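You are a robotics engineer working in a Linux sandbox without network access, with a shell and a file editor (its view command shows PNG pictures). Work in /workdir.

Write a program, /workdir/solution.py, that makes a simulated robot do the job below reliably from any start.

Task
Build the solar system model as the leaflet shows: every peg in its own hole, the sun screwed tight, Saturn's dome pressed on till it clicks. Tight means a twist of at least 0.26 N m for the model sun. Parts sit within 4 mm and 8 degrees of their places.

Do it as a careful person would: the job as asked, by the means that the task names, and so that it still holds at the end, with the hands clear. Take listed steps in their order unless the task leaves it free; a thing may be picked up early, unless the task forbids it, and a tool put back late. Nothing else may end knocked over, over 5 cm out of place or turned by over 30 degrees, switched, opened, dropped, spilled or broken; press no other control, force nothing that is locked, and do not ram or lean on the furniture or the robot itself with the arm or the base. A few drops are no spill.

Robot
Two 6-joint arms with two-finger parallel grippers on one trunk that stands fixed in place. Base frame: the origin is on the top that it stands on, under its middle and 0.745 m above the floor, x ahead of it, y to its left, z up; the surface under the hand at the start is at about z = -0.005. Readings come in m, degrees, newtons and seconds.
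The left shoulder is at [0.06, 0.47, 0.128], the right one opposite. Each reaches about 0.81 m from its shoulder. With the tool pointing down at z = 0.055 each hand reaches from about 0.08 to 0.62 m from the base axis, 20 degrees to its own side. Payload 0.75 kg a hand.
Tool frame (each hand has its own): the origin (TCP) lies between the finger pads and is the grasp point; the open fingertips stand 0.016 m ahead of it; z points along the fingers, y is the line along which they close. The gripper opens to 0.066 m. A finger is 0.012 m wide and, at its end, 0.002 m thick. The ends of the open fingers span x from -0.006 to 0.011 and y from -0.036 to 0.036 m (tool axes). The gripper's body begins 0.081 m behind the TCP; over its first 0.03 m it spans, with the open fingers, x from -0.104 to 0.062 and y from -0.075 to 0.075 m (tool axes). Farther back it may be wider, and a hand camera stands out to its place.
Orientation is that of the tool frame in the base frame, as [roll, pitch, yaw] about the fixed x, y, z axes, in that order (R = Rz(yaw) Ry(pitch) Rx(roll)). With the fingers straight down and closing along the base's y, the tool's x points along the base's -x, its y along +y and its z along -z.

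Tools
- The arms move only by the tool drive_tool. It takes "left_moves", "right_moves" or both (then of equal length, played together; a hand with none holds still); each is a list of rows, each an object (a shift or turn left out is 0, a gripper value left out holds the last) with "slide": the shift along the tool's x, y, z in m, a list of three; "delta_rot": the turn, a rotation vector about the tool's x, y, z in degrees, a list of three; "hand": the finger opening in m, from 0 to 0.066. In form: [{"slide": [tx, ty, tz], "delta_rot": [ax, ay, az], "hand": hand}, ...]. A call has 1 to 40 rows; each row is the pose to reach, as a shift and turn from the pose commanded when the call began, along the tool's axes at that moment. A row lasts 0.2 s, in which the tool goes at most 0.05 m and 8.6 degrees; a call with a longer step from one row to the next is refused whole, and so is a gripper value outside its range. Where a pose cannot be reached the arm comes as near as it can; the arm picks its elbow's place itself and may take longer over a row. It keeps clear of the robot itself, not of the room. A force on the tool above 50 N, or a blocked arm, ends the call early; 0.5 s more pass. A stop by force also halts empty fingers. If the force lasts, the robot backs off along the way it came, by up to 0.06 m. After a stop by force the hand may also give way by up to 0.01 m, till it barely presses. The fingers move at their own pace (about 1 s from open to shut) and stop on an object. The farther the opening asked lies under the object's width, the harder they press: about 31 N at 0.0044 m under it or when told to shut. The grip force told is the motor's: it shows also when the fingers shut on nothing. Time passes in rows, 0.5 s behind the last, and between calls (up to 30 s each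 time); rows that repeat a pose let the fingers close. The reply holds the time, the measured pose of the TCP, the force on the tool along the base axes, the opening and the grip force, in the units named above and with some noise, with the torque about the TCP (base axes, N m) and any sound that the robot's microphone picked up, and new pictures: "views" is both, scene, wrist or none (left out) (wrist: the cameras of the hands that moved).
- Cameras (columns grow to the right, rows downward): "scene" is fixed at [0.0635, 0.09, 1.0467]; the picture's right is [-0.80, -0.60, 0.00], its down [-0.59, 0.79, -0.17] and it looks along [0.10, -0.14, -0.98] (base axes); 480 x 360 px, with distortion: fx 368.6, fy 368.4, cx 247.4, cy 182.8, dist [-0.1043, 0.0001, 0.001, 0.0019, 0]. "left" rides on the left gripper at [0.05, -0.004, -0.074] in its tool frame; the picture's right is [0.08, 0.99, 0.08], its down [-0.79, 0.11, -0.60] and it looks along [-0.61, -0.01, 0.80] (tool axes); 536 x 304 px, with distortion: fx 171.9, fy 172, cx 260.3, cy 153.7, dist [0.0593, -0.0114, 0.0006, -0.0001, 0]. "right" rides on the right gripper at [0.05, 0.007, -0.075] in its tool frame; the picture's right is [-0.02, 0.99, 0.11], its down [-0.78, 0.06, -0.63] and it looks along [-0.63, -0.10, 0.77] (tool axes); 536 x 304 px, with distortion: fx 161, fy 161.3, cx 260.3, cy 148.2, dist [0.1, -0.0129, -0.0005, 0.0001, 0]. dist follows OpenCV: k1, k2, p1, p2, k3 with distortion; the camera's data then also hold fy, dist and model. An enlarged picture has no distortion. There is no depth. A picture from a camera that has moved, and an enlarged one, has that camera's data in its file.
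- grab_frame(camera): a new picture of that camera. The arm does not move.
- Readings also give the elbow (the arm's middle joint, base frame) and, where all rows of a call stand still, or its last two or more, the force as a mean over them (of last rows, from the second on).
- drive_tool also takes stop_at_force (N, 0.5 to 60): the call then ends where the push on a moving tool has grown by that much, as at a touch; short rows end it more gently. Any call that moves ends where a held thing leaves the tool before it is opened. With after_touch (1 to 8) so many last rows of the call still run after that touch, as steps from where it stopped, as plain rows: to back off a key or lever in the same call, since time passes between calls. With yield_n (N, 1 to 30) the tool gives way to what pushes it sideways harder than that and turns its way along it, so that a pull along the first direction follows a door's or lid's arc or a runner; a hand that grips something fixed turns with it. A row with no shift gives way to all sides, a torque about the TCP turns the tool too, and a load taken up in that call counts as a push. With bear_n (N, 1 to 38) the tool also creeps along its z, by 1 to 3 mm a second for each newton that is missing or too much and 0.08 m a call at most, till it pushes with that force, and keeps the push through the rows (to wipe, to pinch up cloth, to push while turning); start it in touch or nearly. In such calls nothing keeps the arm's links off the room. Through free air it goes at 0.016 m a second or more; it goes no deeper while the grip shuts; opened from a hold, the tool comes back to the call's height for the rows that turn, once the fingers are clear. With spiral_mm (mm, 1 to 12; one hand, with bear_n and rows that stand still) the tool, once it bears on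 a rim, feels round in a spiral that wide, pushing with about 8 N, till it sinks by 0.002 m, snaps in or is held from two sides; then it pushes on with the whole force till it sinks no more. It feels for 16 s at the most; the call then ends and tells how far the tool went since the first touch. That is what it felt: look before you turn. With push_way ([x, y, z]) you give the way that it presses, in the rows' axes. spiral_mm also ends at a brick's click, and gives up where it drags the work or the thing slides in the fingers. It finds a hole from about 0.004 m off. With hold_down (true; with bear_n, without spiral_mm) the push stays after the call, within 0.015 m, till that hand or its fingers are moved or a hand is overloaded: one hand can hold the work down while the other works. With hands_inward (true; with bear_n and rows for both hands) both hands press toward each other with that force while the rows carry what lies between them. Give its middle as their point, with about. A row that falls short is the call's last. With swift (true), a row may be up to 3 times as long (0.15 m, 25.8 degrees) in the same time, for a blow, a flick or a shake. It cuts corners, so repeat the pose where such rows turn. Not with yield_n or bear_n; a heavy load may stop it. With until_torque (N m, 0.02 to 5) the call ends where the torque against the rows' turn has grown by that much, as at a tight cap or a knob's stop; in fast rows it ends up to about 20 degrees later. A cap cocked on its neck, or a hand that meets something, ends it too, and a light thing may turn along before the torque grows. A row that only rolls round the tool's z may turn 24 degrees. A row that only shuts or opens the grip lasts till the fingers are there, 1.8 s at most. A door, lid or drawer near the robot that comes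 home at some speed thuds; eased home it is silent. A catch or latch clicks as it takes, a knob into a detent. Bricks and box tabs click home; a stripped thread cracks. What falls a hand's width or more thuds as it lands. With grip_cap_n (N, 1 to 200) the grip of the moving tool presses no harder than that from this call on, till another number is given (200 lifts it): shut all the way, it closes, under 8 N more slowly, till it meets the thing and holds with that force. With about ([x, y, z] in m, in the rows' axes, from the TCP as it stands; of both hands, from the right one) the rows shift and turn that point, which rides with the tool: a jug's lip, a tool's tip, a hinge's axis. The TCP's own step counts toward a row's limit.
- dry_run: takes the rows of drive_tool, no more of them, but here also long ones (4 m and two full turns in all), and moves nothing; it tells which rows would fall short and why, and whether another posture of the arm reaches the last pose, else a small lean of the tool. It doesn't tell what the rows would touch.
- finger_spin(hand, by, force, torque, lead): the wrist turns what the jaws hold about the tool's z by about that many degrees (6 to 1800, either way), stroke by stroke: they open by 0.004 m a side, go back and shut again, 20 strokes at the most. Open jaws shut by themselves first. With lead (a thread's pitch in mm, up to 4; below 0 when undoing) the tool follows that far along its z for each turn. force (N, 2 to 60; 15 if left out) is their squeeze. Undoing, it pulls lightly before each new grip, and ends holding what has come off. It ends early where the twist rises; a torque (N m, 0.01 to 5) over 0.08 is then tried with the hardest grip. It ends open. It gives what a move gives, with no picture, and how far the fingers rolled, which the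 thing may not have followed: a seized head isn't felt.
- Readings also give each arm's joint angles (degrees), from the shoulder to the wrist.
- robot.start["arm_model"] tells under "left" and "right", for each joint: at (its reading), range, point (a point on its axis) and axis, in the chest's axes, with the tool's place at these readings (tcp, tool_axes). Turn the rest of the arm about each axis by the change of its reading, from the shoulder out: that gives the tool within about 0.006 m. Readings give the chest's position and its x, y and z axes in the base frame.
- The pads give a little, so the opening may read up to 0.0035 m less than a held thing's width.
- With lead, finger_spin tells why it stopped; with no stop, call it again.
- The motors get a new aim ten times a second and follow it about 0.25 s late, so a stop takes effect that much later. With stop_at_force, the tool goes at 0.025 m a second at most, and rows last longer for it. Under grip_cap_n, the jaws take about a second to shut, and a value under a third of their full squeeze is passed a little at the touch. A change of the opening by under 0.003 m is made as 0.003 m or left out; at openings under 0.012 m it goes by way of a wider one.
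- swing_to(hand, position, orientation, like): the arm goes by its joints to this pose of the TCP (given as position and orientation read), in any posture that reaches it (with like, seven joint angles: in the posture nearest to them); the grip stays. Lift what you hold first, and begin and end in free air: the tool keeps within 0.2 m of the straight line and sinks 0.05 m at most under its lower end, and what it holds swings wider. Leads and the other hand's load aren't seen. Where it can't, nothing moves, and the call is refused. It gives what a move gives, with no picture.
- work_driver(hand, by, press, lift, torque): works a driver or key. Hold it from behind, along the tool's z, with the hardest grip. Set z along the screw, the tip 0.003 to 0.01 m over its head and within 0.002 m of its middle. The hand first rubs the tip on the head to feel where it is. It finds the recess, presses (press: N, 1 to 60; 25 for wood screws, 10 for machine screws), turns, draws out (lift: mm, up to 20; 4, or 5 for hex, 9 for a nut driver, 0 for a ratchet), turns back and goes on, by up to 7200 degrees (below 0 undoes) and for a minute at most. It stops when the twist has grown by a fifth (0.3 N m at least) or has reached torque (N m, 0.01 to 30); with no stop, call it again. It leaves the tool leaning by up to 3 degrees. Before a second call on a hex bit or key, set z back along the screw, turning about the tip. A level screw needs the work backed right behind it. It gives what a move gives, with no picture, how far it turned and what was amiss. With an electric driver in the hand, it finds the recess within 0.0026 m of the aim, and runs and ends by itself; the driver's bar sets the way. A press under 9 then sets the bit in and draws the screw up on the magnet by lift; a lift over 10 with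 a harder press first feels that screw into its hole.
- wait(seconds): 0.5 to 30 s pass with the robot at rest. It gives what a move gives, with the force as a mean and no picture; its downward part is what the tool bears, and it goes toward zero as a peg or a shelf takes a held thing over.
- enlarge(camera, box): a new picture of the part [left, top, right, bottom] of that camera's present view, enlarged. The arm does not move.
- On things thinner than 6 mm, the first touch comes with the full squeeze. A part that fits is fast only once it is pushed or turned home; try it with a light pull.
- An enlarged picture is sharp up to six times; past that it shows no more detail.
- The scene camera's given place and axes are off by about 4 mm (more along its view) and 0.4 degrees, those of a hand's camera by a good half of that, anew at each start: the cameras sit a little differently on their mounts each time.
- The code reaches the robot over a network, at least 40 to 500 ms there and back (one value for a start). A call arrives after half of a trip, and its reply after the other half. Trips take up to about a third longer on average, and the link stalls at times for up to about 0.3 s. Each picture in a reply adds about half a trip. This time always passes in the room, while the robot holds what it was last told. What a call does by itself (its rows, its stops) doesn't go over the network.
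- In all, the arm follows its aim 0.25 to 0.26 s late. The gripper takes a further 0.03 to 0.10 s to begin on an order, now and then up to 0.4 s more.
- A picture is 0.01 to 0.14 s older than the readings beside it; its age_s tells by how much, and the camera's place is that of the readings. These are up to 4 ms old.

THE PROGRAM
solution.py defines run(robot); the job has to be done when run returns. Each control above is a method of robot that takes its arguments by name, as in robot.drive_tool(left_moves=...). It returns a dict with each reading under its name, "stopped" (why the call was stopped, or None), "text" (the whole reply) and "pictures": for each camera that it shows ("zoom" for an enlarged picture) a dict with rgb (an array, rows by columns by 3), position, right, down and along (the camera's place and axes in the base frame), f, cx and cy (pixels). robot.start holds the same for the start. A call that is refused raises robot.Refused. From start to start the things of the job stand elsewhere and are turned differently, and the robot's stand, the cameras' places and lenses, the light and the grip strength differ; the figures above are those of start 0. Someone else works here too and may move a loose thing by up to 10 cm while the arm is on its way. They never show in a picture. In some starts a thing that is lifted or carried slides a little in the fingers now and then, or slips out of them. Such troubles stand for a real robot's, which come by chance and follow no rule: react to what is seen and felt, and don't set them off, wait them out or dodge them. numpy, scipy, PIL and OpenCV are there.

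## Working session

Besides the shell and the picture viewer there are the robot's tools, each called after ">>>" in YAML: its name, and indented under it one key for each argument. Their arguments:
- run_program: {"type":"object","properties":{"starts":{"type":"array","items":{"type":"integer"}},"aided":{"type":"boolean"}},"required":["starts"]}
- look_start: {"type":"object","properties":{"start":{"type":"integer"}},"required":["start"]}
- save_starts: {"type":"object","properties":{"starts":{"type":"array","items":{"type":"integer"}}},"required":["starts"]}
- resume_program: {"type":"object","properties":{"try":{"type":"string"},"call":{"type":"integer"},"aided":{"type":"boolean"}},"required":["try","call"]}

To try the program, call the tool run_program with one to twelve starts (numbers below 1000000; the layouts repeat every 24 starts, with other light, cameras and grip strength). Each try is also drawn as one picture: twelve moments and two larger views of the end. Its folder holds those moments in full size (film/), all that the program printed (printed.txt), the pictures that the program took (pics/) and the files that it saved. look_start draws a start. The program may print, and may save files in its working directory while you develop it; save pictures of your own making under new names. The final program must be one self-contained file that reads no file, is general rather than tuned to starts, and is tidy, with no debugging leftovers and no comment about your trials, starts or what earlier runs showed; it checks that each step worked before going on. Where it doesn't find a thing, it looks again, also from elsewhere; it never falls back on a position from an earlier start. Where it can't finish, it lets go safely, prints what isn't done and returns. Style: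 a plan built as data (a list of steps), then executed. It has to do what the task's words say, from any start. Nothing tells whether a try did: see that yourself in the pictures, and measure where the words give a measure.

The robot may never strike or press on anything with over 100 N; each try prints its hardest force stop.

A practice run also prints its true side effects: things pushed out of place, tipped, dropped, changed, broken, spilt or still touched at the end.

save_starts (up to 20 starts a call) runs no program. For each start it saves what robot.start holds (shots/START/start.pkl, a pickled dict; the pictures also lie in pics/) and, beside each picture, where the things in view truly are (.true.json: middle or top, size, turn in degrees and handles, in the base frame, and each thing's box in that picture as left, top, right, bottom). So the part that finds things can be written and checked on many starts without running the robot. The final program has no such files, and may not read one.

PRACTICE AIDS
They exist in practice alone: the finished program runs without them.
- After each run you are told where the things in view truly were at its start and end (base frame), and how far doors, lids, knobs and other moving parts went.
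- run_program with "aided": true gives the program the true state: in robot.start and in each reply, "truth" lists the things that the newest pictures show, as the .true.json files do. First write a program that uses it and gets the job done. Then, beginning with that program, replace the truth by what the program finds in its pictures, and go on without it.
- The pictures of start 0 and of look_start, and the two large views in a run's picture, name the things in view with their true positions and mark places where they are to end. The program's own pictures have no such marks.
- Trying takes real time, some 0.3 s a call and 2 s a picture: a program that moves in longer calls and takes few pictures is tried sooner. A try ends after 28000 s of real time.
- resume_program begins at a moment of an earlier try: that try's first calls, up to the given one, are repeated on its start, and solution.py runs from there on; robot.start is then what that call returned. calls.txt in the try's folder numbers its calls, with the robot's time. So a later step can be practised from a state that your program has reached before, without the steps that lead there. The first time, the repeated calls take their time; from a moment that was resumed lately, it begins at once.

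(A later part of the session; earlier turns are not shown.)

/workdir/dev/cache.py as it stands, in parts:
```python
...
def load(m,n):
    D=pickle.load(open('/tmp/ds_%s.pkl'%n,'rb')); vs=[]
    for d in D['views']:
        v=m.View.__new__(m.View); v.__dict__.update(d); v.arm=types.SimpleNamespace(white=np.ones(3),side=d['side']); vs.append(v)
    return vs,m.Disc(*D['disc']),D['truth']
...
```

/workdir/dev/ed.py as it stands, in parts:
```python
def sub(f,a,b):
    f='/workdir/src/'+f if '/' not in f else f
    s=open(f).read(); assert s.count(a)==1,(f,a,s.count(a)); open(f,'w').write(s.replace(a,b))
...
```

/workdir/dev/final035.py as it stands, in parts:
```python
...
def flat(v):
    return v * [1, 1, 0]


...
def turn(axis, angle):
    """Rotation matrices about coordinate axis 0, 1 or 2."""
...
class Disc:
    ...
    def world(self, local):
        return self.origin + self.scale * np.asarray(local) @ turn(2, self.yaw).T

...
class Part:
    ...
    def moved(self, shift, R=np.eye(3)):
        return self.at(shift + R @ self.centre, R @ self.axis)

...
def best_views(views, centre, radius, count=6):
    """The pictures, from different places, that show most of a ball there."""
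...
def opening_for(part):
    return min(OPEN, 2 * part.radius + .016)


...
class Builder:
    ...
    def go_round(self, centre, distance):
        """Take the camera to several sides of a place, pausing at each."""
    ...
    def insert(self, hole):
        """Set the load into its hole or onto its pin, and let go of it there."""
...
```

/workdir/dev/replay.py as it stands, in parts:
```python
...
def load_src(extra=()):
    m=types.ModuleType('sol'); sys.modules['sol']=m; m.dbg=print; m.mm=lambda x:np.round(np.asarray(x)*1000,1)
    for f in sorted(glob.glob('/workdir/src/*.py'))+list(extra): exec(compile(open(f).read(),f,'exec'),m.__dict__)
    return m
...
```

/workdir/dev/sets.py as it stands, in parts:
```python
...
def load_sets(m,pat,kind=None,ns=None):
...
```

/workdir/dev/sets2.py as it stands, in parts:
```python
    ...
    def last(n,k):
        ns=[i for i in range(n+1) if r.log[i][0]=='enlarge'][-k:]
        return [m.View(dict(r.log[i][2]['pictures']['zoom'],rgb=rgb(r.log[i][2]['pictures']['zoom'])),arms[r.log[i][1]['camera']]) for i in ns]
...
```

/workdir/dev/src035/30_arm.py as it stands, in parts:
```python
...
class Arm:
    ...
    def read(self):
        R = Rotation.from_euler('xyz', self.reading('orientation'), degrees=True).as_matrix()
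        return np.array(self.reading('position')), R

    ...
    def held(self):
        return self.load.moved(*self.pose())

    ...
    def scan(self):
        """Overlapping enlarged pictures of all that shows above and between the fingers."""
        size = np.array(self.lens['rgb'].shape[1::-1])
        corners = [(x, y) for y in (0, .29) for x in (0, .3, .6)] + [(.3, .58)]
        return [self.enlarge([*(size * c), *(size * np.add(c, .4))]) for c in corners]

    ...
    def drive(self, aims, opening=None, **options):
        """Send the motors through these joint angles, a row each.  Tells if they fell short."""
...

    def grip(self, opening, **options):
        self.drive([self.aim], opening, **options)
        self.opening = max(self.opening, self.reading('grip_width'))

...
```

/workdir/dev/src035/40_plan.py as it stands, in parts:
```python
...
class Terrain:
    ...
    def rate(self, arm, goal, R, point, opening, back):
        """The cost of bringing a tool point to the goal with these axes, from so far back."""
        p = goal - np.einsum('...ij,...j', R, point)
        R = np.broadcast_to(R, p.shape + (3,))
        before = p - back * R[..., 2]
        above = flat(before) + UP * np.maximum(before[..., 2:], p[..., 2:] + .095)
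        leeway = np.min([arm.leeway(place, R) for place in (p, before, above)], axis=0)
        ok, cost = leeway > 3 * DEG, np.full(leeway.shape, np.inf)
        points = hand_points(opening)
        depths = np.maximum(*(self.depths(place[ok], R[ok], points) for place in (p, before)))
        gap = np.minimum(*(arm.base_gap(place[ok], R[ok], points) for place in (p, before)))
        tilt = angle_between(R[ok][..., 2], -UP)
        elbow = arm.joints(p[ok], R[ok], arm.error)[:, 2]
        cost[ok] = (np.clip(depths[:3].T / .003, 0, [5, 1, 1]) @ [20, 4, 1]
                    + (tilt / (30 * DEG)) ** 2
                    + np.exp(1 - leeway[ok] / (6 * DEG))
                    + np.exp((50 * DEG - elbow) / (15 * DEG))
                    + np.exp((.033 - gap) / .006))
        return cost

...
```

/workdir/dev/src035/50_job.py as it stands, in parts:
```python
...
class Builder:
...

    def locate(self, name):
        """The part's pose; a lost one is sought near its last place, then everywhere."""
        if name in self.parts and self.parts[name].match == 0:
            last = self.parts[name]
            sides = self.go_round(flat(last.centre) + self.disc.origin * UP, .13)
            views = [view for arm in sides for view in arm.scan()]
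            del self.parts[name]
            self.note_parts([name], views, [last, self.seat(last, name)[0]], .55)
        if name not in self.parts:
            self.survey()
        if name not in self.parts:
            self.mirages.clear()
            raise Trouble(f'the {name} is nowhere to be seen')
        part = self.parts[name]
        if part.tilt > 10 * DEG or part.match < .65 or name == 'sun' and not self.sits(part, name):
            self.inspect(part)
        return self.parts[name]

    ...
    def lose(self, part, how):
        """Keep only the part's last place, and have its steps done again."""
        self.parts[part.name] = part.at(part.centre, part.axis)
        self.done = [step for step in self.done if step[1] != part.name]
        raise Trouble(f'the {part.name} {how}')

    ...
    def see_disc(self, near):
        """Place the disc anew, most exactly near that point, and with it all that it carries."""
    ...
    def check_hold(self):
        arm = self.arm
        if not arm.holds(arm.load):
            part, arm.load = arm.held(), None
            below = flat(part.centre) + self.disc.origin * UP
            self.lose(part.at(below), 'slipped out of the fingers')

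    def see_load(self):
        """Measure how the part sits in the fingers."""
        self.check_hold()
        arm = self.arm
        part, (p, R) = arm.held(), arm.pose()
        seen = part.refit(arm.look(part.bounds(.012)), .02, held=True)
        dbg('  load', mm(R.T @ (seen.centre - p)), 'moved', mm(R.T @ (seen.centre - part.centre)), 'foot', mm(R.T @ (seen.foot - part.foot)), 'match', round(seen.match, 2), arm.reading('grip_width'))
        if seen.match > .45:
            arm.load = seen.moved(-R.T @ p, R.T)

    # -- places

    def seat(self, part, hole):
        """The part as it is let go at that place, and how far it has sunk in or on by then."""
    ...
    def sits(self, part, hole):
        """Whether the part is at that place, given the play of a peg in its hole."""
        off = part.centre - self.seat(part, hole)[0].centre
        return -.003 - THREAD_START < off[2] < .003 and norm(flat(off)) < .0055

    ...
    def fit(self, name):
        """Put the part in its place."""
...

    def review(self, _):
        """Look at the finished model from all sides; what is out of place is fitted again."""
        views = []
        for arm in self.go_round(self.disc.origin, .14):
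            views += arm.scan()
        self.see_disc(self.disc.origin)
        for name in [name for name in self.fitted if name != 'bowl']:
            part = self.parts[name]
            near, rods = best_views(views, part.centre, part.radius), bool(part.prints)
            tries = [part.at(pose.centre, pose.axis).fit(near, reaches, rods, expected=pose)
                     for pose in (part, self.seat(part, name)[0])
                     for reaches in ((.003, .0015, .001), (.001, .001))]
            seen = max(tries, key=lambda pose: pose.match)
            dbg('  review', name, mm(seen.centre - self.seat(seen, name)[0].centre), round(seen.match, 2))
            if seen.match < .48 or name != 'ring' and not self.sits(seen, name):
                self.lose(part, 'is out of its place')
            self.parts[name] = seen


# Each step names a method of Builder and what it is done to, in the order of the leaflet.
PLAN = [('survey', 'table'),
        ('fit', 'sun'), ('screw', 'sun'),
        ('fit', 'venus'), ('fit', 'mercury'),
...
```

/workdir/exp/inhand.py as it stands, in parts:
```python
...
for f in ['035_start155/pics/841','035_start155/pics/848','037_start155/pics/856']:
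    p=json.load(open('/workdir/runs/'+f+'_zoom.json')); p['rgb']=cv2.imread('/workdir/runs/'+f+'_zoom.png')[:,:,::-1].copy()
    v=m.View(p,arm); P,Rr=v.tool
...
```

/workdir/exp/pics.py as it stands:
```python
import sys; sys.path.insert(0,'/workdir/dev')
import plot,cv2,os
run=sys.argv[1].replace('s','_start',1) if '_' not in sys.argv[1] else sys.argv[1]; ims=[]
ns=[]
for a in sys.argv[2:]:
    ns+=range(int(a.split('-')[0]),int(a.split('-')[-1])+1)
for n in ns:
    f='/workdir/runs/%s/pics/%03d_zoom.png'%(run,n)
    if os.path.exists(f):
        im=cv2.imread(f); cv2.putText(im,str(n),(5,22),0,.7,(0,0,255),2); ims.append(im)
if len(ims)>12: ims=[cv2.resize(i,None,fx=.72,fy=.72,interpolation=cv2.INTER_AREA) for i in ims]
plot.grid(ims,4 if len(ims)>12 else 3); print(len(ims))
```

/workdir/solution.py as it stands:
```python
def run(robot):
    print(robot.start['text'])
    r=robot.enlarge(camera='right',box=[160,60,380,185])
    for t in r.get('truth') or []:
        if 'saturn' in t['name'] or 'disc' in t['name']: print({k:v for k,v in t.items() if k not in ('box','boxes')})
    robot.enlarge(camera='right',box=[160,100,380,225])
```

```bash
cd /workdir && export OMP_NUM_THREADS=1 && cat > exp/sides.py <<'E'
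import sys; sys.path.insert(0,'/workdir/dev')
from sets import *
import sets; sets.rgb=lambda d:None
m=load_src(); m.dbg=lambda *a:None
for s,b,vs in load_sets(m,sys.argv[1],'review'):
    if b.leaflet is None: b.leaflet=m.Leaflet(b.board.world([0,.17,m.TABLE_LEVEL]),m.turn(2,b.board.yaw),.21)
    b.use=lambda a:setattr(b,'arm',a); b.travel=lambda *a:None
    o=[]
    for n in ('sun','moon','neptune','uranus'):
        o.append(len(list(b.go_round(m.flat(b.parts[n].centre)+b.disc.origin*m.UP,.14))))
    print(s['id'],o,end=' | ',flush=True)
print()
E
python3 exp/sides.py 035; PYTHONPATH=dev python3 - <<'E'
from ed import sub
sub('src/40_plan.py','''p[..., 2:] + .095)''','''p[..., 2:] + .095 * (back > 0))''')
E
python3 exp/sides.py 035; grep -h pinch runs/*/dbg.txt | head -5
```

```text
035s153:0 [2, 4, 2, 4] | 035s154:0 [4, 3, 2, 4] | 035s156:0 [2, 4, 2, 2] | 035s157:0 [4, 3, 2, 4] | 035s158:0 [2, 4, 2, 2] | 035s159:0 [2, 4, 2, 4] | 035s160:0 [4, 2, 2, 4] | 035s161:0 [4, 4, 2, 2] | 035s162:0 [2, 4, 2, 2] | 035s163:0 [4, 4, 2, 4] | 035s171:0 [4, 2, 2, 4] | 
035s153:0 [4, 4, 2, 4] | 035s154:0 [4, 4, 2, 4] | 035s156:0 [4, 4, 2, 4] | 035s157:0 [4, 4, 4, 4] | 035s158:0 [4, 4, 2, 4] | 035s159:0 [4, 4, 2, 4] | 035s160:0 [4, 4, 2, 4] | 035s161:0 [4, 4, 4, 4] | 035s162:0 [4, 4, 2, 4] | 035s163:0 [4, 4, 4, 4] | 035s171:0 [4, 4, 4, 4] | 
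[752 z258 916s w1245]   pinch [0.4 0.7 1.3] 0.033 [2.2, 3.7, 0.8] 0.1
[773 z262 1321s w1638]   pinch [0.2 0.1 1.3] 0.0329 [1.3, -1.5, 1.4] 0.1
[751 z258 1142s w1543]   pinch [ 0.1 -0.4  0.1] 0.0326 [1.7, 0.2, -0.1] 0.7
[740 z258 1258s w1588]   pinch [-0.4 -0.2  0.1] 0.0314 [1.2, 3.3, 0.6] 0.1
```

```bash
cd /workdir && export OMP_NUM_THREADS=1 && PYTHONPATH=dev python3 - <<'E'
from ed import sub
s=open('src/50_job.py').read()
a=s.index("    def review(self, _):"); b=s.index("\n\n# Each step names")
s=s[:a]+'''    def shows_in_place(self, name, views):
        part = self.parts[name]
        near, rods = best_views(views, part.centre, part.radius), bool(part.prints)
        tries = [part.at(pose.centre, pose.axis).fit(near, reaches, rods, expected=pose)
                 for pose in (part, self.seat(part, name)[0])
                 for reaches in ((.003, .0015, .001), (.001, .001))]
        seen = max(tries, key=lambda pose: pose.match)
        dbg('  review', name, mm(seen.centre - self.seat(seen, name)[0].centre), round(seen.match, 2))
        in_place = seen.match > .48 and (name == 'ring' or self.sits(seen, name))
        if in_place:
            self.parts[name] = seen
        return in_place

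    def review(self, _):
        """Look at the finished model from all sides; what is out of place is fitted again."""
        views = []
        for name in self.fitted:
            if name != 'bowl' and not self.shows_in_place(name, views):
                views = self.look_round(self.parts[name])
                self.see_disc(self.disc.origin)
                if not self.shows_in_place(name, views):
                    self.lose(self.parts[name], 'is out of its place')
'''+s[b:]
open('src/50_job.py','w').write(s)
sub('src/50_job.py','''    def locate(self, name):
''','''    def look_round(self, part):
        sides = self.go_round(flat(part.centre) + self.disc.origin * UP, .135)
        return [view for arm in sides for view in arm.scan()]

    def locate(self, name):
''')
sub('src/50_job.py','''            last = self.parts[name]
            sides = self.go_round(flat(last.centre) + self.disc.origin * UP, .13)
            views = [view for arm in sides for view in arm.scan()]
            del self.parts[name]
''','''            views, last = self.look_round(self.parts[name]), self.parts.pop(name)
''')
sub('src/50_job.py','''            part, arm.load = arm.held(), None
''','''            part, arm.load = arm.held(), None
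            arm.grip(opening_for(part))    # the fingers may have shut on something else
''')
sub('src/50_job.py','''            arm.load = seen.moved(-R.T @ p, R.T)
''','''            arm.load = seen.moved(-R.T @ p, R.T)
        if part.name == 'ring' and abs(arm.load.axis[1]) > 2.5 * DEG:
            arm.grip(0, squeeze=8)    # held askew, it would creep out of a hard grip
''')
sub('src/30_arm.py','''    def grip(self, opening, **options):
        self.drive([self.aim], opening, **options)
''','''    def grip(self, opening, squeeze=200):
        self.drive([self.aim], opening, grip_cap_n=squeeze)
''')
E
ls runs/035_start162/pics | grep zoom.png | sed 's/_zoom.png//' | sort -n | tail -125 | head -65| tr '\n' ' '
```

```text
831 845 846 847 858 859 860 870 871 872 882 883 884 897 908 909 910 911 912 913 914 916 917 918 919 920 921 922 924 925 926 927 928 929 930 932 933 934 935 936 937 938 940 948 954 955 956 966 967 968 978 979 980 990 991 992 1006 1007 1008 1018 1019 1020 1031 1032 1034 
```

```bash
cd /workdir && ls runs/035_start162/pics | grep zoom.png | sed 's/_zoom.png//' | sort -n | tail -145 | head -22| tr '\n' ' '; python3 exp/pics.py 035s162 779-794 805-806 846-847 859-860 883-884 948-956 1007-1008 1019-1020
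```

```text
744 752 757 758 759 773 774 777 785 792 793 794 804 805 806 816 817 818 829 830 831 845 20
```

View /tmp/m.png

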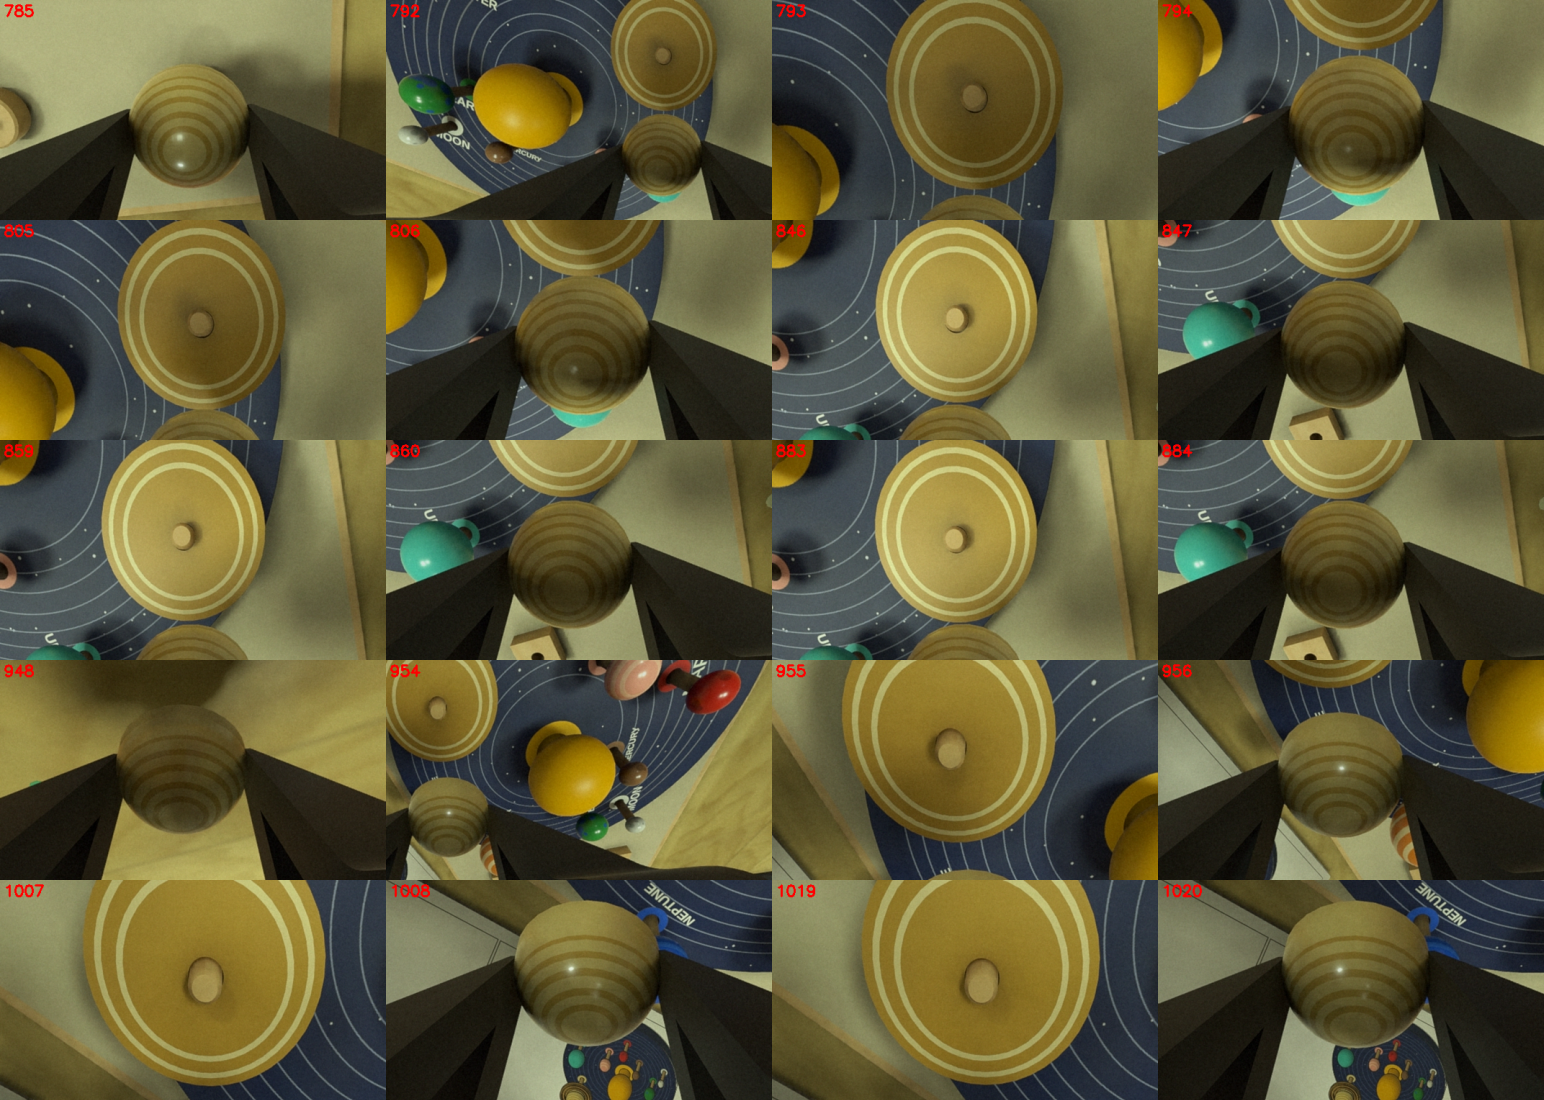

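```bash
cd /workdir && ls && ls src dev exp && wc -l src/*.py && cat dev/mk.sh dev/final.py
```

```text
dev
exp
mont.py
pics
runs
shots
solution.py
src
start0
summ.py
tile.py
dev:
__pycache__
cache.py
cases.py
d.sh
det.sh
ed.py
final.py
final025.py
final029.py
final035.py
harness.py
inject.py
inject2.py
joints.py
mk.sh
plot.py
replay.py
resume.txt
revsets.py
sets.py
sets2.py
show.py
sol018.py
src018
src021
src023
src024
src025
src029
src032
src035
st.py
truths.pkl
tw.py
views.py
z.py

exp:
an1.py
an2.py
an3.py
an4.py
an5.py
base.py
body.py
body2.py
body3.py
bowl.py
col.py
col2.py
crop.py
det1.py
det2.py
det3.py
det4.py
det5.py
det6.py
draw.py
draw2.py
e1.py
e2.py
e3.py
e4.py
e5.py
fing.py
fit1.py
fit2.py
fit3.py
fit4.py
fit5.py
gam.py
inhand.py
ins.py
jup.py
kin.py
lag.py
lag2.py
lag3.py
leaf.py
leaf2.py
lean.py
look.py
map.py
map2.py
mc.py
mem.py
pic.py
pics.py
pl1.py
pl2.py
pl3.py
plot.py
r137.py
rec1.py
rec2.py
rec3.py
rel.py
rev.py
rev2.py
rev3.py
same.py
sh1.py
sh2.py
sh3.py
sh4.py
sides.py
stiff.py
trk.py
verify.py
vis.py
x1.py
x2.py
x3.py
x4.py
x5.py
x6.py
x7.py
x8.py
yaw1.py
yaw2.py

src:
10_kit.py
20_view.py
25_parts.py
30_arm.py
40_plan.py
50_job.py
  166 src/10_kit.py
  251 src/20_view.py
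  311 src/25_parts.py
  321 src/30_arm.py
  149 src/40_plan.py
  617 src/50_job.py
 1815 total
#!/bin/sh
cd /workdir; cat src/*.py "$@" dev/harness.py > solution.py; python3 -c "import ast;ast.parse(open('solution.py').read())"
import glob,re,ast,sys,builtins
text=''.join(open(f).read() for f in sorted(glob.glob('/workdir/src/*.py')))
text=''.join(l for l in text.splitlines(True) if not re.match(r'\s*dbg\(',l))
tree=ast.parse(text); out=sys.argv[1] if len(sys.argv)>1 else '/workdir/solution.py'
open(out,'w').write(text)
assert 'dbg' not in text
L=text.split('\n'); print(len(L),'lines;',sum(len(l)>100 for l in L),'over 100')
# unused names
loads={n.id for n in ast.walk(tree) if isinstance(n,ast.Name) and isinstance(n.ctx,ast.Load)}|{n.attr for n in ast.walk(tree) if isinstance(n,ast.Attribute) and isinstance(n.ctx,ast.Load)}
top=set()
for n in ast.walk(tree):
    if isinstance(n,(ast.FunctionDef,ast.ClassDef)) and n.name not in loads and f"'{n.name}'" not in text and not n.name.startswith('__'): print('unused def',n.name)
    if isinstance(n,ast.Attribute) and isinstance(n.ctx,ast.Store) and n.attr not in loads: print('unused attr',n.attr)
    if isinstance(n,ast.alias) and (n.asname or n.name) not in loads: print('unused import',n.name)
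for n in tree.body:
    if isinstance(n,(ast.FunctionDef,ast.ClassDef)): top.add(n.name)
    else:
        for x in ast.walk(n):
            if isinstance(x,ast.alias): top.add(x.asname or x.name)
            if isinstance(x,ast.Name) and isinstance(x.ctx,ast.Store):
                top.add(x.id)
                if x.id not in loads: print('unused global',x.id)
fs=[n for n in tree.body if isinstance(n,ast.FunctionDef)]+[f for c in tree.body if isinstance(c,ast.ClassDef) for f in c.body if isinstance(f,ast.FunctionDef)]
for f in fs:
    st={x.id for x in ast.walk(f) if isinstance(x,ast.Name) and isinstance(x.ctx,ast.Store)}|{x.arg for x in ast.walk(f) if isinstance(x,ast.arg)}|{x.name for x in ast.walk(f) if isinstance(x,ast.FunctionDef) and x is not f}
    ld={x.id for x in ast.walk(f) if isinstance(x,ast.Name) and isinstance(x.ctx,ast.Load)}
    if st-ld-{'_'}: print('unused local',f.name,st-ld-{'_'})
    if ld-st-top-set(dir(builtins)): print('UNDEFINED',f.name,ld-st-top-set(dir(builtins)))
```

```bash
cd /workdir && cat src/10_kit.py src/20_view.py
```

```text
"""Build the solar system model with two arms and their hand cameras.

The printed orbit disc is the reference for everything: each picture of it locates the
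camera, and those pictures calibrate both arms.  The loose parts are found by their outlines
in many pictures.  PLAN lists the leaflet's steps; each one is carried out, checked by
camera or by feel, and tried again if need be.  Lengths are in metres, angles in radians.
"""
import itertools
from collections import Counter, namedtuple
from functools import cached_property

import cv2
import numpy as np
from numpy.linalg import norm
from scipy.spatial.transform import Rotation

DEG = np.pi / 180
UP = np.array([0., 0., 1.])
SIX_WAYS = np.r_[np.eye(3), -np.eye(3)]


# ------------------------------------------------------------------ geometry

def unit(v):
    return v / (norm(v, axis=-1, keepdims=True) + 1e-12)


def dot(a, b):
    return np.sum(a * b, axis=-1)


def within(x, low, high):
    return (low < x) & (x < high)


def flat(v):
    return v * [1, 1, 0]


def angle_between(a, b):
    return np.arccos(np.clip(dot(unit(a), unit(b)), -1, 1))


def polar(radius, degrees):
    return radius * np.array([np.cos(degrees * DEG), np.sin(degrees * DEG), 0.])


def circle(n):
    """n unit vectors round the z axis."""
    a = np.arange(n) * 2 * np.pi / n
    return np.stack([np.cos(a), np.sin(a), 0 * a], -1)


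def block(xs, ys, zs):
    return np.stack(np.meshgrid(xs, ys, zs), -1).reshape(-1, 3)


def turn(axis, angle):
    """Rotation matrices about coordinate axis 0, 1 or 2."""
    angle = np.asarray(angle, float)
    i, j = (axis + 1) % 3, (axis + 2) % 3
    R = np.zeros(angle.shape + (3, 3))
    R[..., axis, axis] = 1
    R[..., i, i] = R[..., j, j] = np.cos(angle)
    R[..., j, i], R[..., i, j] = np.sin(angle), -np.sin(angle)
    return R


def rot(vector):
    return Rotation.from_rotvec(vector).as_matrix()


def rotvec(R):
    return Rotation.from_matrix(R).as_rotvec()


def inv(R):
    return np.swapaxes(R, -1, -2)


def tip_over(a, b):
    """The smallest rotation that takes direction a to direction b."""
    return rot(unit(np.cross(a, b)) * angle_between(a, b)[..., None])


def scatter(normal, rings):
    """Points one apart, in rings round the origin, in the plane with this normal."""
    points = np.concatenate([n * circle(5 * n + 1) for n in range(rings + 1)])
    return points @ tip_over(UP, normal).T


def tool_axes(heading, tilt=0.):
    """The fingers point down, then lean by tilt toward heading, where the camera looks."""
    return turn(2, heading) @ turn(1, np.pi - np.asarray(tilt))


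def robust_step(J, error, prior, floor, start, likely=0.):
    """Solve J x = error, ignoring outliers; prior is how far each unknown may lie from likely."""
    x, scale, pull = np.zeros(J.shape[1]), start, (floor / np.asarray(prior)) ** 2
    for _ in range(10):
        left = error - J @ x
        scale = max(floor, min(scale, 3 * np.median(abs(left))))
        weighted = J.T / (1 + (left / scale) ** 2) ** 2
        H = weighted @ J + np.diag(pull)
        x = np.linalg.solve(H, weighted @ error + pull * likely)
    return x, error - J @ x, H


# ------------------------------------------------------------------ the kit
# Its proportions; the common scale is measured.  Places are in the disc's frame: the origin
# is the middle of its face and the lettering reads along x.

DISC_RADIUS, BOARD_HALF = .12, np.array([.33, .14])
BOARD_LEVEL, TABLE_LEVEL = -.02, -.026
# The board's racks and stands: middle, half sizes and top.
FIXTURES = [(-.23, y, .054, .014, -.006) for y in (.07, -.005, -.08)] + [
    (.23, -.08, .054, .014, -.006), (.19, -.005, .014, .014, -.006), (.19, .08, .004, .004, -.008),
    (.27, .08, .009, .009, 0), (.27, -.004, .012, .012, 0)]
LEAFLET_HALF, LEAFLET_SLOPE = .21, 2.
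STUD_HEIGHT, THREAD_START, THREAD_PITCH = .012, .0073, .0025
HOLE_DEPTH, PIN_HEIGHT, SNAP_TRAVEL = .014, .0111, .002
ORBITS = [.0459, .0549, .06395, .07395, .083, .091, .09905, .106]
SPOT_RADIUS, MARK_RADIUS, HOLE_RADIUS = .0202, .0082, .0039
HOLES = {'mercury': polar(.046, 250), 'venus': polar(.055, 330), 'earth': polar(.064, 200),
         'mars': polar(.074, 290), 'jupiter': polar(.0832, 140), 'bowl': polar(.091, 45),
         'uranus': polar(.099, 355), 'neptune': polar(.1061, 95), 'moon': polar(.0931, 218.95)}

# A part is a ball, of which the span between two heights exists, and rods (radius, bottom,
# top) on one axis.  Heights count from the ball's centre.  Prints are circles (radius, height,
# step) where the surface turns brighter (1) or darker (-1) away from its top.
Shape = namedtuple('Shape', 'radius span rods colour prints', defaults=[()])


def peg(radius):
    end = -.04 - .6 * radius
    return [(.00355, end + .001, 0), (.0025, end, 0)]


def stripes(radius, latitudes):
    """The edges of dark stripes round a ball, from the bottom up."""
    return [(*polar(radius, degrees)[:2], (-1) ** i) for i, degrees in enumerate(latitudes)]


def planet(radius, colour, latitudes=()):
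    return Shape(.99 * radius, (-radius, radius), peg(radius), colour, stripes(radius, latitudes))


SHAPES = {
    'sun': Shape(.025, (-.025, .025), [(.012, -.036, 0)], (.78, .61, .13)),
    'mercury': planet(.008, (.74, .55, .39)),
    'venus': planet(.011, (.71, .53, .46)),
    'earth': planet(.012, [(.41, .79, .43), (.30, .70, .64)]),
    'moon': planet(.007, (.61, .59, .53)),
    'mars': planet(.0095, (.93, .28, .22)),
    'jupiter': planet(.021, (.79, .53, .30), [-16, -.7, 6, 21.3, 31.5, 45, 54]),
    'uranus': planet(.015, (.37, .69, .62)),
    'neptune': planet(.0145, (.32, .47, .82)),
    'bowl': Shape(.0168, (-.017, 0),
                  peg(.017) + [(.0168, 0, 0), (.004, 0, .0101), (.003, 0, PIN_HEIGHT)],
                  (.66, .61, .44)),
    'ring': Shape(.0293, (0, 0), [(.0293, -.002, .002)], (.72, .60, .35),
                  [(r, .002, (-1) ** i) for i, r in enumerate([.0201, .0217, .0251, .0267])]),
    'dome': Shape(.0169, (0, .017), [(.0169, -.004, 0)], (.68, .61, .41),
                  stripes(.017, [20.5, 23.7, 31.7, 36, 43, 48, 56, 61, 67, 72])),
}
SATURN = ('bowl', 'ring', 'dome')


# ------------------------------------------------------------------ pictures

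# Corners of a finger in tool axes, from the middle of its pad's plane.
FINGER = np.array([[-.004, 0, .018], [.012, 0, .018], [-.004, .004, .018], [.012, .004, .018],
                   [-.02, 0, -.065], [.034, 0, -.065], [-.02, .028, -.065], [.034, .028, -.065]])


def sample(image, uv):
    uv = np.asarray(uv, 'f4')
    return cv2.remap(image, uv[..., 0], uv[..., 1], cv2.INTER_LINEAR,
                     borderMode=cv2.BORDER_REPLICATE)


def peak(response):
    """Each row's highest point: its index, its place in -1..1 and whether it lies inside."""
    n = response.shape[1]
    top = response.argmax(1)
    i, rows = np.clip(top, 1, n - 2), np.arange(len(top))
    a, b, c = response[rows, i - 1], response[rows, i], response[rows, i + 1]
    fine = i + np.clip((a - c) / (2 * (a - 2 * b + c) - 1e-9), -1, 1)
    return (rows, i), 2 * fine / (n - 1) - 1, top == i


def camera_pose(picture):
    axes = np.array([picture['right'], picture['down'], picture['along']]).T
    return np.array(picture['position'], float), rot(rotvec(axes))


class View:
    """An enlarged picture, with its camera's place C and axes M."""

    def __init__(self, picture, arm):
        self.rgb, self.f = picture['rgb'], picture['f']
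        self.middle = np.array([picture['cx'], picture['cy']])
        self.size = np.array(self.rgb.shape[1::-1])
        self.arm, self.opening, self.covariance = arm, arm.opening, None
        C, M = camera_pose(picture)
        R = M @ arm.mount[1].T
        self.joints = arm.joints(C - R @ arm.mount[0], R)
        self.place()

    def place(self, shift=0.):
        C, self.M = self.arm.camera(self.joints)
        self.C = C + shift
        self.tool = self.arm.forward(self.joints, self.arm.error)

    @cached_property
    def clear(self):
        """Where the picture is not covered by the hand's own fingers."""
        mask = np.ones(self.rgb.shape[:2], 'u1')
        for side in (1, -1):
            corners = (FINGER + [0, self.opening / 2, 0]) * [1, side, 1]
            uv = self.pixel(self.tool[0] + corners @ self.tool[1].T)
            cv2.fillConvexPoly(mask, cv2.convexHull(uv.astype('i4')), 0)
        return mask

    def edges(self):
        """Rays down through the picture's edges, the directions across them, and their widths."""
        image = cv2.GaussianBlur(np.sqrt(self.rgb + np.float32(10)), (0, 0), 1.)
        gx, gy = cv2.Sobel(image, -1, 1, 0, scale=100), cv2.Sobel(image, -1, 0, 1, scale=100)
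        strength = np.hypot(gx, gy)
        noise = np.percentile(strength[::4, ::4].max(2), 25)
        found = cv2.Canny(gx.astype('i2'), gy.astype('i2'), 25 + 2 * noise, 50 + 3 * noise,
                          L2gradient=True)
        y, x = np.nonzero(found * self.clear)
        channel = strength[y, x].argmax(1)
        rays = self.ray(np.c_[x, y])
        along = np.c_[-gy[y, x, channel], gx[y, x, channel], 0 * x] @ self.M.T
        steep = rays[:, 2] < -.45
        rays, along = rays[steep], along[steep]
        return rays, unit(np.cross(rays, along)), (rays @ self.M[:, 2]) ** 1.5 / self.f

    def shows(self, X):
        uv = self.pixel(X)
        x, y = np.moveaxis(np.clip(uv, 0, self.size - 1).astype(int), -1, 0)
        between = abs((X - self.tool[0]) @ self.tool[1][:, 1]) < self.opening / 2 - .002
        return self.inside(uv) & ((self.clear[y, x] > 0) | between)

    def pixel(self, X):
        d = (X - self.C) @ self.M
        return self.middle + self.f * d[..., :2] / np.maximum(d[..., 2:], 1e-3)

    def ray(self, uv):
        d = (uv - self.middle) / self.f
        return unit(np.concatenate([d, np.ones_like(d[..., :1])], -1) @ self.M.T)

    def inside(self, uv, margin=3):
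        return ((uv > margin) & (uv < self.size - 1 - margin)).all(-1)

    def pose_jacobian(self, X):
        d = (X - self.C) @ self.M
        x, y, z = d[:, 0] / d[:, 2], d[:, 1] / d[:, 2], d[:, 2]
        return self.f * np.stack([np.c_[-1 / z, 0 * z, x / z, x * y, -1 - x * x, y],
                                  np.c_[0 * z, -1 / z, y / z, 1 + y * y, -x * y, -x]], 1)

    def nudge(self, step):
        self.C, self.M = self.C + self.M @ step[:3], self.M @ rot(step[3:6])


# ------------------------------------------------------------------ the orbit disc

def find_marks(view, centre, half):
    """Dark holes inside bright rings on the level of centre: their places and pixels."""
    steps = np.arange(-half, half, .001)
    grid = centre + np.stack(np.meshgrid(steps, steps, [0.]), -1)[:, :, 0]
    uv = view.pixel(grid)
    light = cv2.GaussianBlur(np.log(sample(view.rgb.max(2), uv) + np.float32(12)), (0, 0), .8)

    def around(mm):
        shifts = np.round(mm * circle(12)[:, :2]).astype(int)
        return np.sort([np.roll(light, s, (0, 1)) for s in shifts], 0)

    ring = around(6)
    score = np.minimum(ring[0] - light, 2 * (ring[6] - around(11)[6])) * view.inside(uv)
    tops = (score == cv2.dilate(score, np.ones((11, 11)))) & (score > .25)
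    best = np.argsort(-score[tops])[:16]
    return grid[tops][best], uv[tops][best]


def match_marks(points, known=None):
    """Lay the hole pattern on the points: matched indices, complex turn and origin."""
    model = np.array([complex(*h[:2]) for h in HOLES.values()])
    seen = points[:, 0] + 1j * points[:, 1]
    best, result = 4.6 if known is None else 2.7, None
    for i, j in itertools.combinations(range(len(seen)), 2):
        turns = (seen[j] - seen[i]) / (model - model[:, None] + 1e-9)
        likely = abs(abs(turns) - 1) < .25 if known is None else abs(turns - known) < .25
        for a, b in zip(*np.nonzero(likely)):
            origin = seen[i] - turns[a, b] * model[a]
            gaps = abs((origin + turns[a, b] * model)[:, None] - seen)
            fits = np.maximum(0, 1 - (gaps.min(1) / .009) ** 2)
            if fits.sum() > best:
                best, result = fits.sum(), (fits > 0, gaps.argmin(1)[fits > 0], turns[a, b], origin)
    return result


def disc_lines():
    """Points on the disc's print, with normal, step (0 for a bright line) and hole number."""
    circles = [(0, r, int(r * 1500), 0, 0) for r in ORBITS] + [(0, SPOT_RADIUS, 40, -1, 0)]
    for mark, hole in enumerate(HOLES.values(), 1):
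        circles += [(hole, MARK_RADIUS, 24, -1, mark), (hole, HOLE_RADIUS, 12, 1, mark)]
    rows = [(c + r * circle(n), circle(n), [step] * n, [mark] * n)
            for c, r, n, step, mark in circles]
    return [np.concatenate(column) for column in zip(*rows)]


class Disc:
    """The disc's pose and the kit's scale."""
    LINES = disc_lines()

    def __init__(self, origin, yaw, scale):
        self.origin, self.yaw, self.scale = origin, yaw, scale

    @classmethod
    def find(cls, view, centre):
        match = match_marks(find_marks(view, centre, .3)[0])
        if match is None:
            return None
        origin = np.array([match[3].real, match[3].imag, centre[2]])
        return cls(origin, np.angle(match[2]), .96)

    def world(self, local):
        return self.origin + self.scale * np.asarray(local) @ turn(2, self.yaw).T

    def local(self, X):
        return (X - self.origin) @ turn(2, self.yaw) / self.scale

    def snap(self, view):
        """Roughly place a camera whose pose is far off, by the ringed holes."""
        points, uv = find_marks(view, self.origin, .24)
        match = match_marks(points, self.scale * np.exp(1j * self.yaw)) or match_marks(points)
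        if match is None:
            return False
        X, uv = self.world(list(HOLES.values()))[match[0]], uv[match[1]]
        back = turn(2, self.yaw - np.angle(match[2]))
        view.C = self.origin + back @ (view.C - [match[3].real, match[3].imag, self.origin[2]])
        view.M = back @ view.M
        for _ in range(8):
            J = view.pose_jacobian(X).reshape(-1, 6)
            damping = np.diag([1e5] * 3 + [1e3] * 3)
            view.nudge(np.linalg.solve(J.T @ J + damping, J.T @ (uv - view.pixel(X)).ravel()))
        return True

    def find_turn(self, view):
        """Take the camera round the disc's middle to where the holes' bright rings fit best."""
        turns, holes = turn(2, np.arange(-60, 60, .7) * DEG), np.array(list(HOLES.values()))
        inner, outer = (self.world((holes[:, None] + radius * circle(12)).reshape(-1, 3) @ turns)
                        for radius in (MARK_RADIUS - .002, MARK_RADIUS + .002))
        light = [np.log(sample(view.rgb, view.pixel(X)).max(-1) + 12.) for X in (inner, outer)]
        R = turns[(view.shows(outer) * np.tanh((light[0] - light[1]) / .4)).sum(1).argmax()]
        view.C, view.M = self.origin + R @ (view.C - self.origin), R @ view.M
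        return view

    def track(self, view):
        """Place the camera exactly by the print.  Gives how many points agree, or 0 if too few."""
        points, normals, step, mark = self.LINES
        X, outward = self.world(points), normals @ turn(2, self.yaw).T
        image = cv2.GaussianBlur(view.rgb.max(2).astype('f4'), (0, 0), .7)
        for reach in (.003, .002, .0012, .001):
            uv = view.pixel(X)
            n = unit(view.pixel(X + 1e-4 * np.cross(UP, outward)) - uv)[:, ::-1] * [1, -1]
            zoom = dot(view.pixel(X + 1e-4 * outward) - uv, n) / 1e-4
            n, zoom = n * np.sign(zoom)[:, None], abs(zoom)
            span, gap = np.clip(zoom * reach, 1.2, 20), np.clip(zoom * .0008, 1.5, 8)[:, None]
            offsets = np.linspace(-1, 1, 21) * span[:, None]
            a, b, c, d, e = [sample(image, uv[:, None] + (offsets + o)[..., None] * n[:, None])
                             for o in (-gap, -.8, 0, .8, gap)]
            edge = step[:, None] * (d - b)
            at, place, ok = peak(np.where(step[:, None] == 0, c - (a + e) / 2, edge))
            ok &= view.inside(uv, 4) & (zoom > 450) & ((X - view.C) @ view.M[:, 2] > .02)
            ok &= np.where(step == 0, (c - np.maximum(a, e))[at] > 3, edge[at] > 9)
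            if ok.sum() < 100:
                return 0
            J = np.einsum('nij,ni->nj', view.pose_jacobian(X[ok]), n[ok])
            x, left, H = robust_step(np.c_[J, step[ok] == -1, step[ok] == 1], (place * span)[ok],
                                     [.015] * 3 + [.05] * 3 + [.15] * 2, .15, np.median(span))
            view.nudge(x)
        good = abs(left) < np.maximum(.5, .0002 * zoom[ok])
        on_marks = np.bincount(mark[ok][good], minlength=2)[1:]    # only they tell the disc's turn
        view.covariance = np.linalg.inv(H)[:6, :6] * .6 ** 2
        return good.sum() * (good.sum() >= 150 and good.mean() >= .65 and on_marks.max() >= 15)


Leaflet = namedtuple('Leaflet', 'middle axes half')


def find_leaflet(views, board):
    """The white leaflet's lower edge; if it does not show, the whole width behind the board."""
    sides = [[way * LEAFLET_HALF, z / LEAFLET_SLOPE, z]
             for way in (1, -1) for z in np.linspace(.01, .12, 8)]
    edge = np.r_[sides, np.outer(np.linspace(-.9, .9, 8), [LEAFLET_HALF, 0, 0])]
    inward = .004 * np.repeat([[-1, 0, 0], [1, 0, 0], [0, .7, .7]], 8, axis=0)
    places = block(np.arange(-.16, .16, .004), np.arange(.13, .23, .004), [TABLE_LEVEL])
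    places, best = board.world(places), .3
    found = Leaflet(board.world([0, .17, TABLE_LEVEL]), turn(2, board.yaw), BOARD_HALF[0])
    for R in turn(2, board.yaw + np.arange(-5, 6) * DEG):
        X = places[:, None] + edge @ R.T
        steps, count = np.zeros((2, *X.shape[:2]))
        for view in [view for view in views if view.shows(X[::97]).any()]:
            inner, outer = (sample(view.rgb, view.pixel(X + way * inward @ R.T)).min(-1) + 10.
                            for way in (1, -1))
            seen = view.shows(X)
            steps, count = steps + seen * np.clip(np.log(inner / outer) / .2, -1, 1), count + seen
        score = steps.sum(1) / (count.sum(1) + 30)
        if score.max() > best:
            best = score.max()
            found = Leaflet(places[score.argmax()], R, board.scale * LEAFLET_HALF)
    dbg('leaflet', round(best, 2), found and (mm(found[0]), round((rotvec(found[1])[2] - board.yaw) / DEG)))
    return found
```

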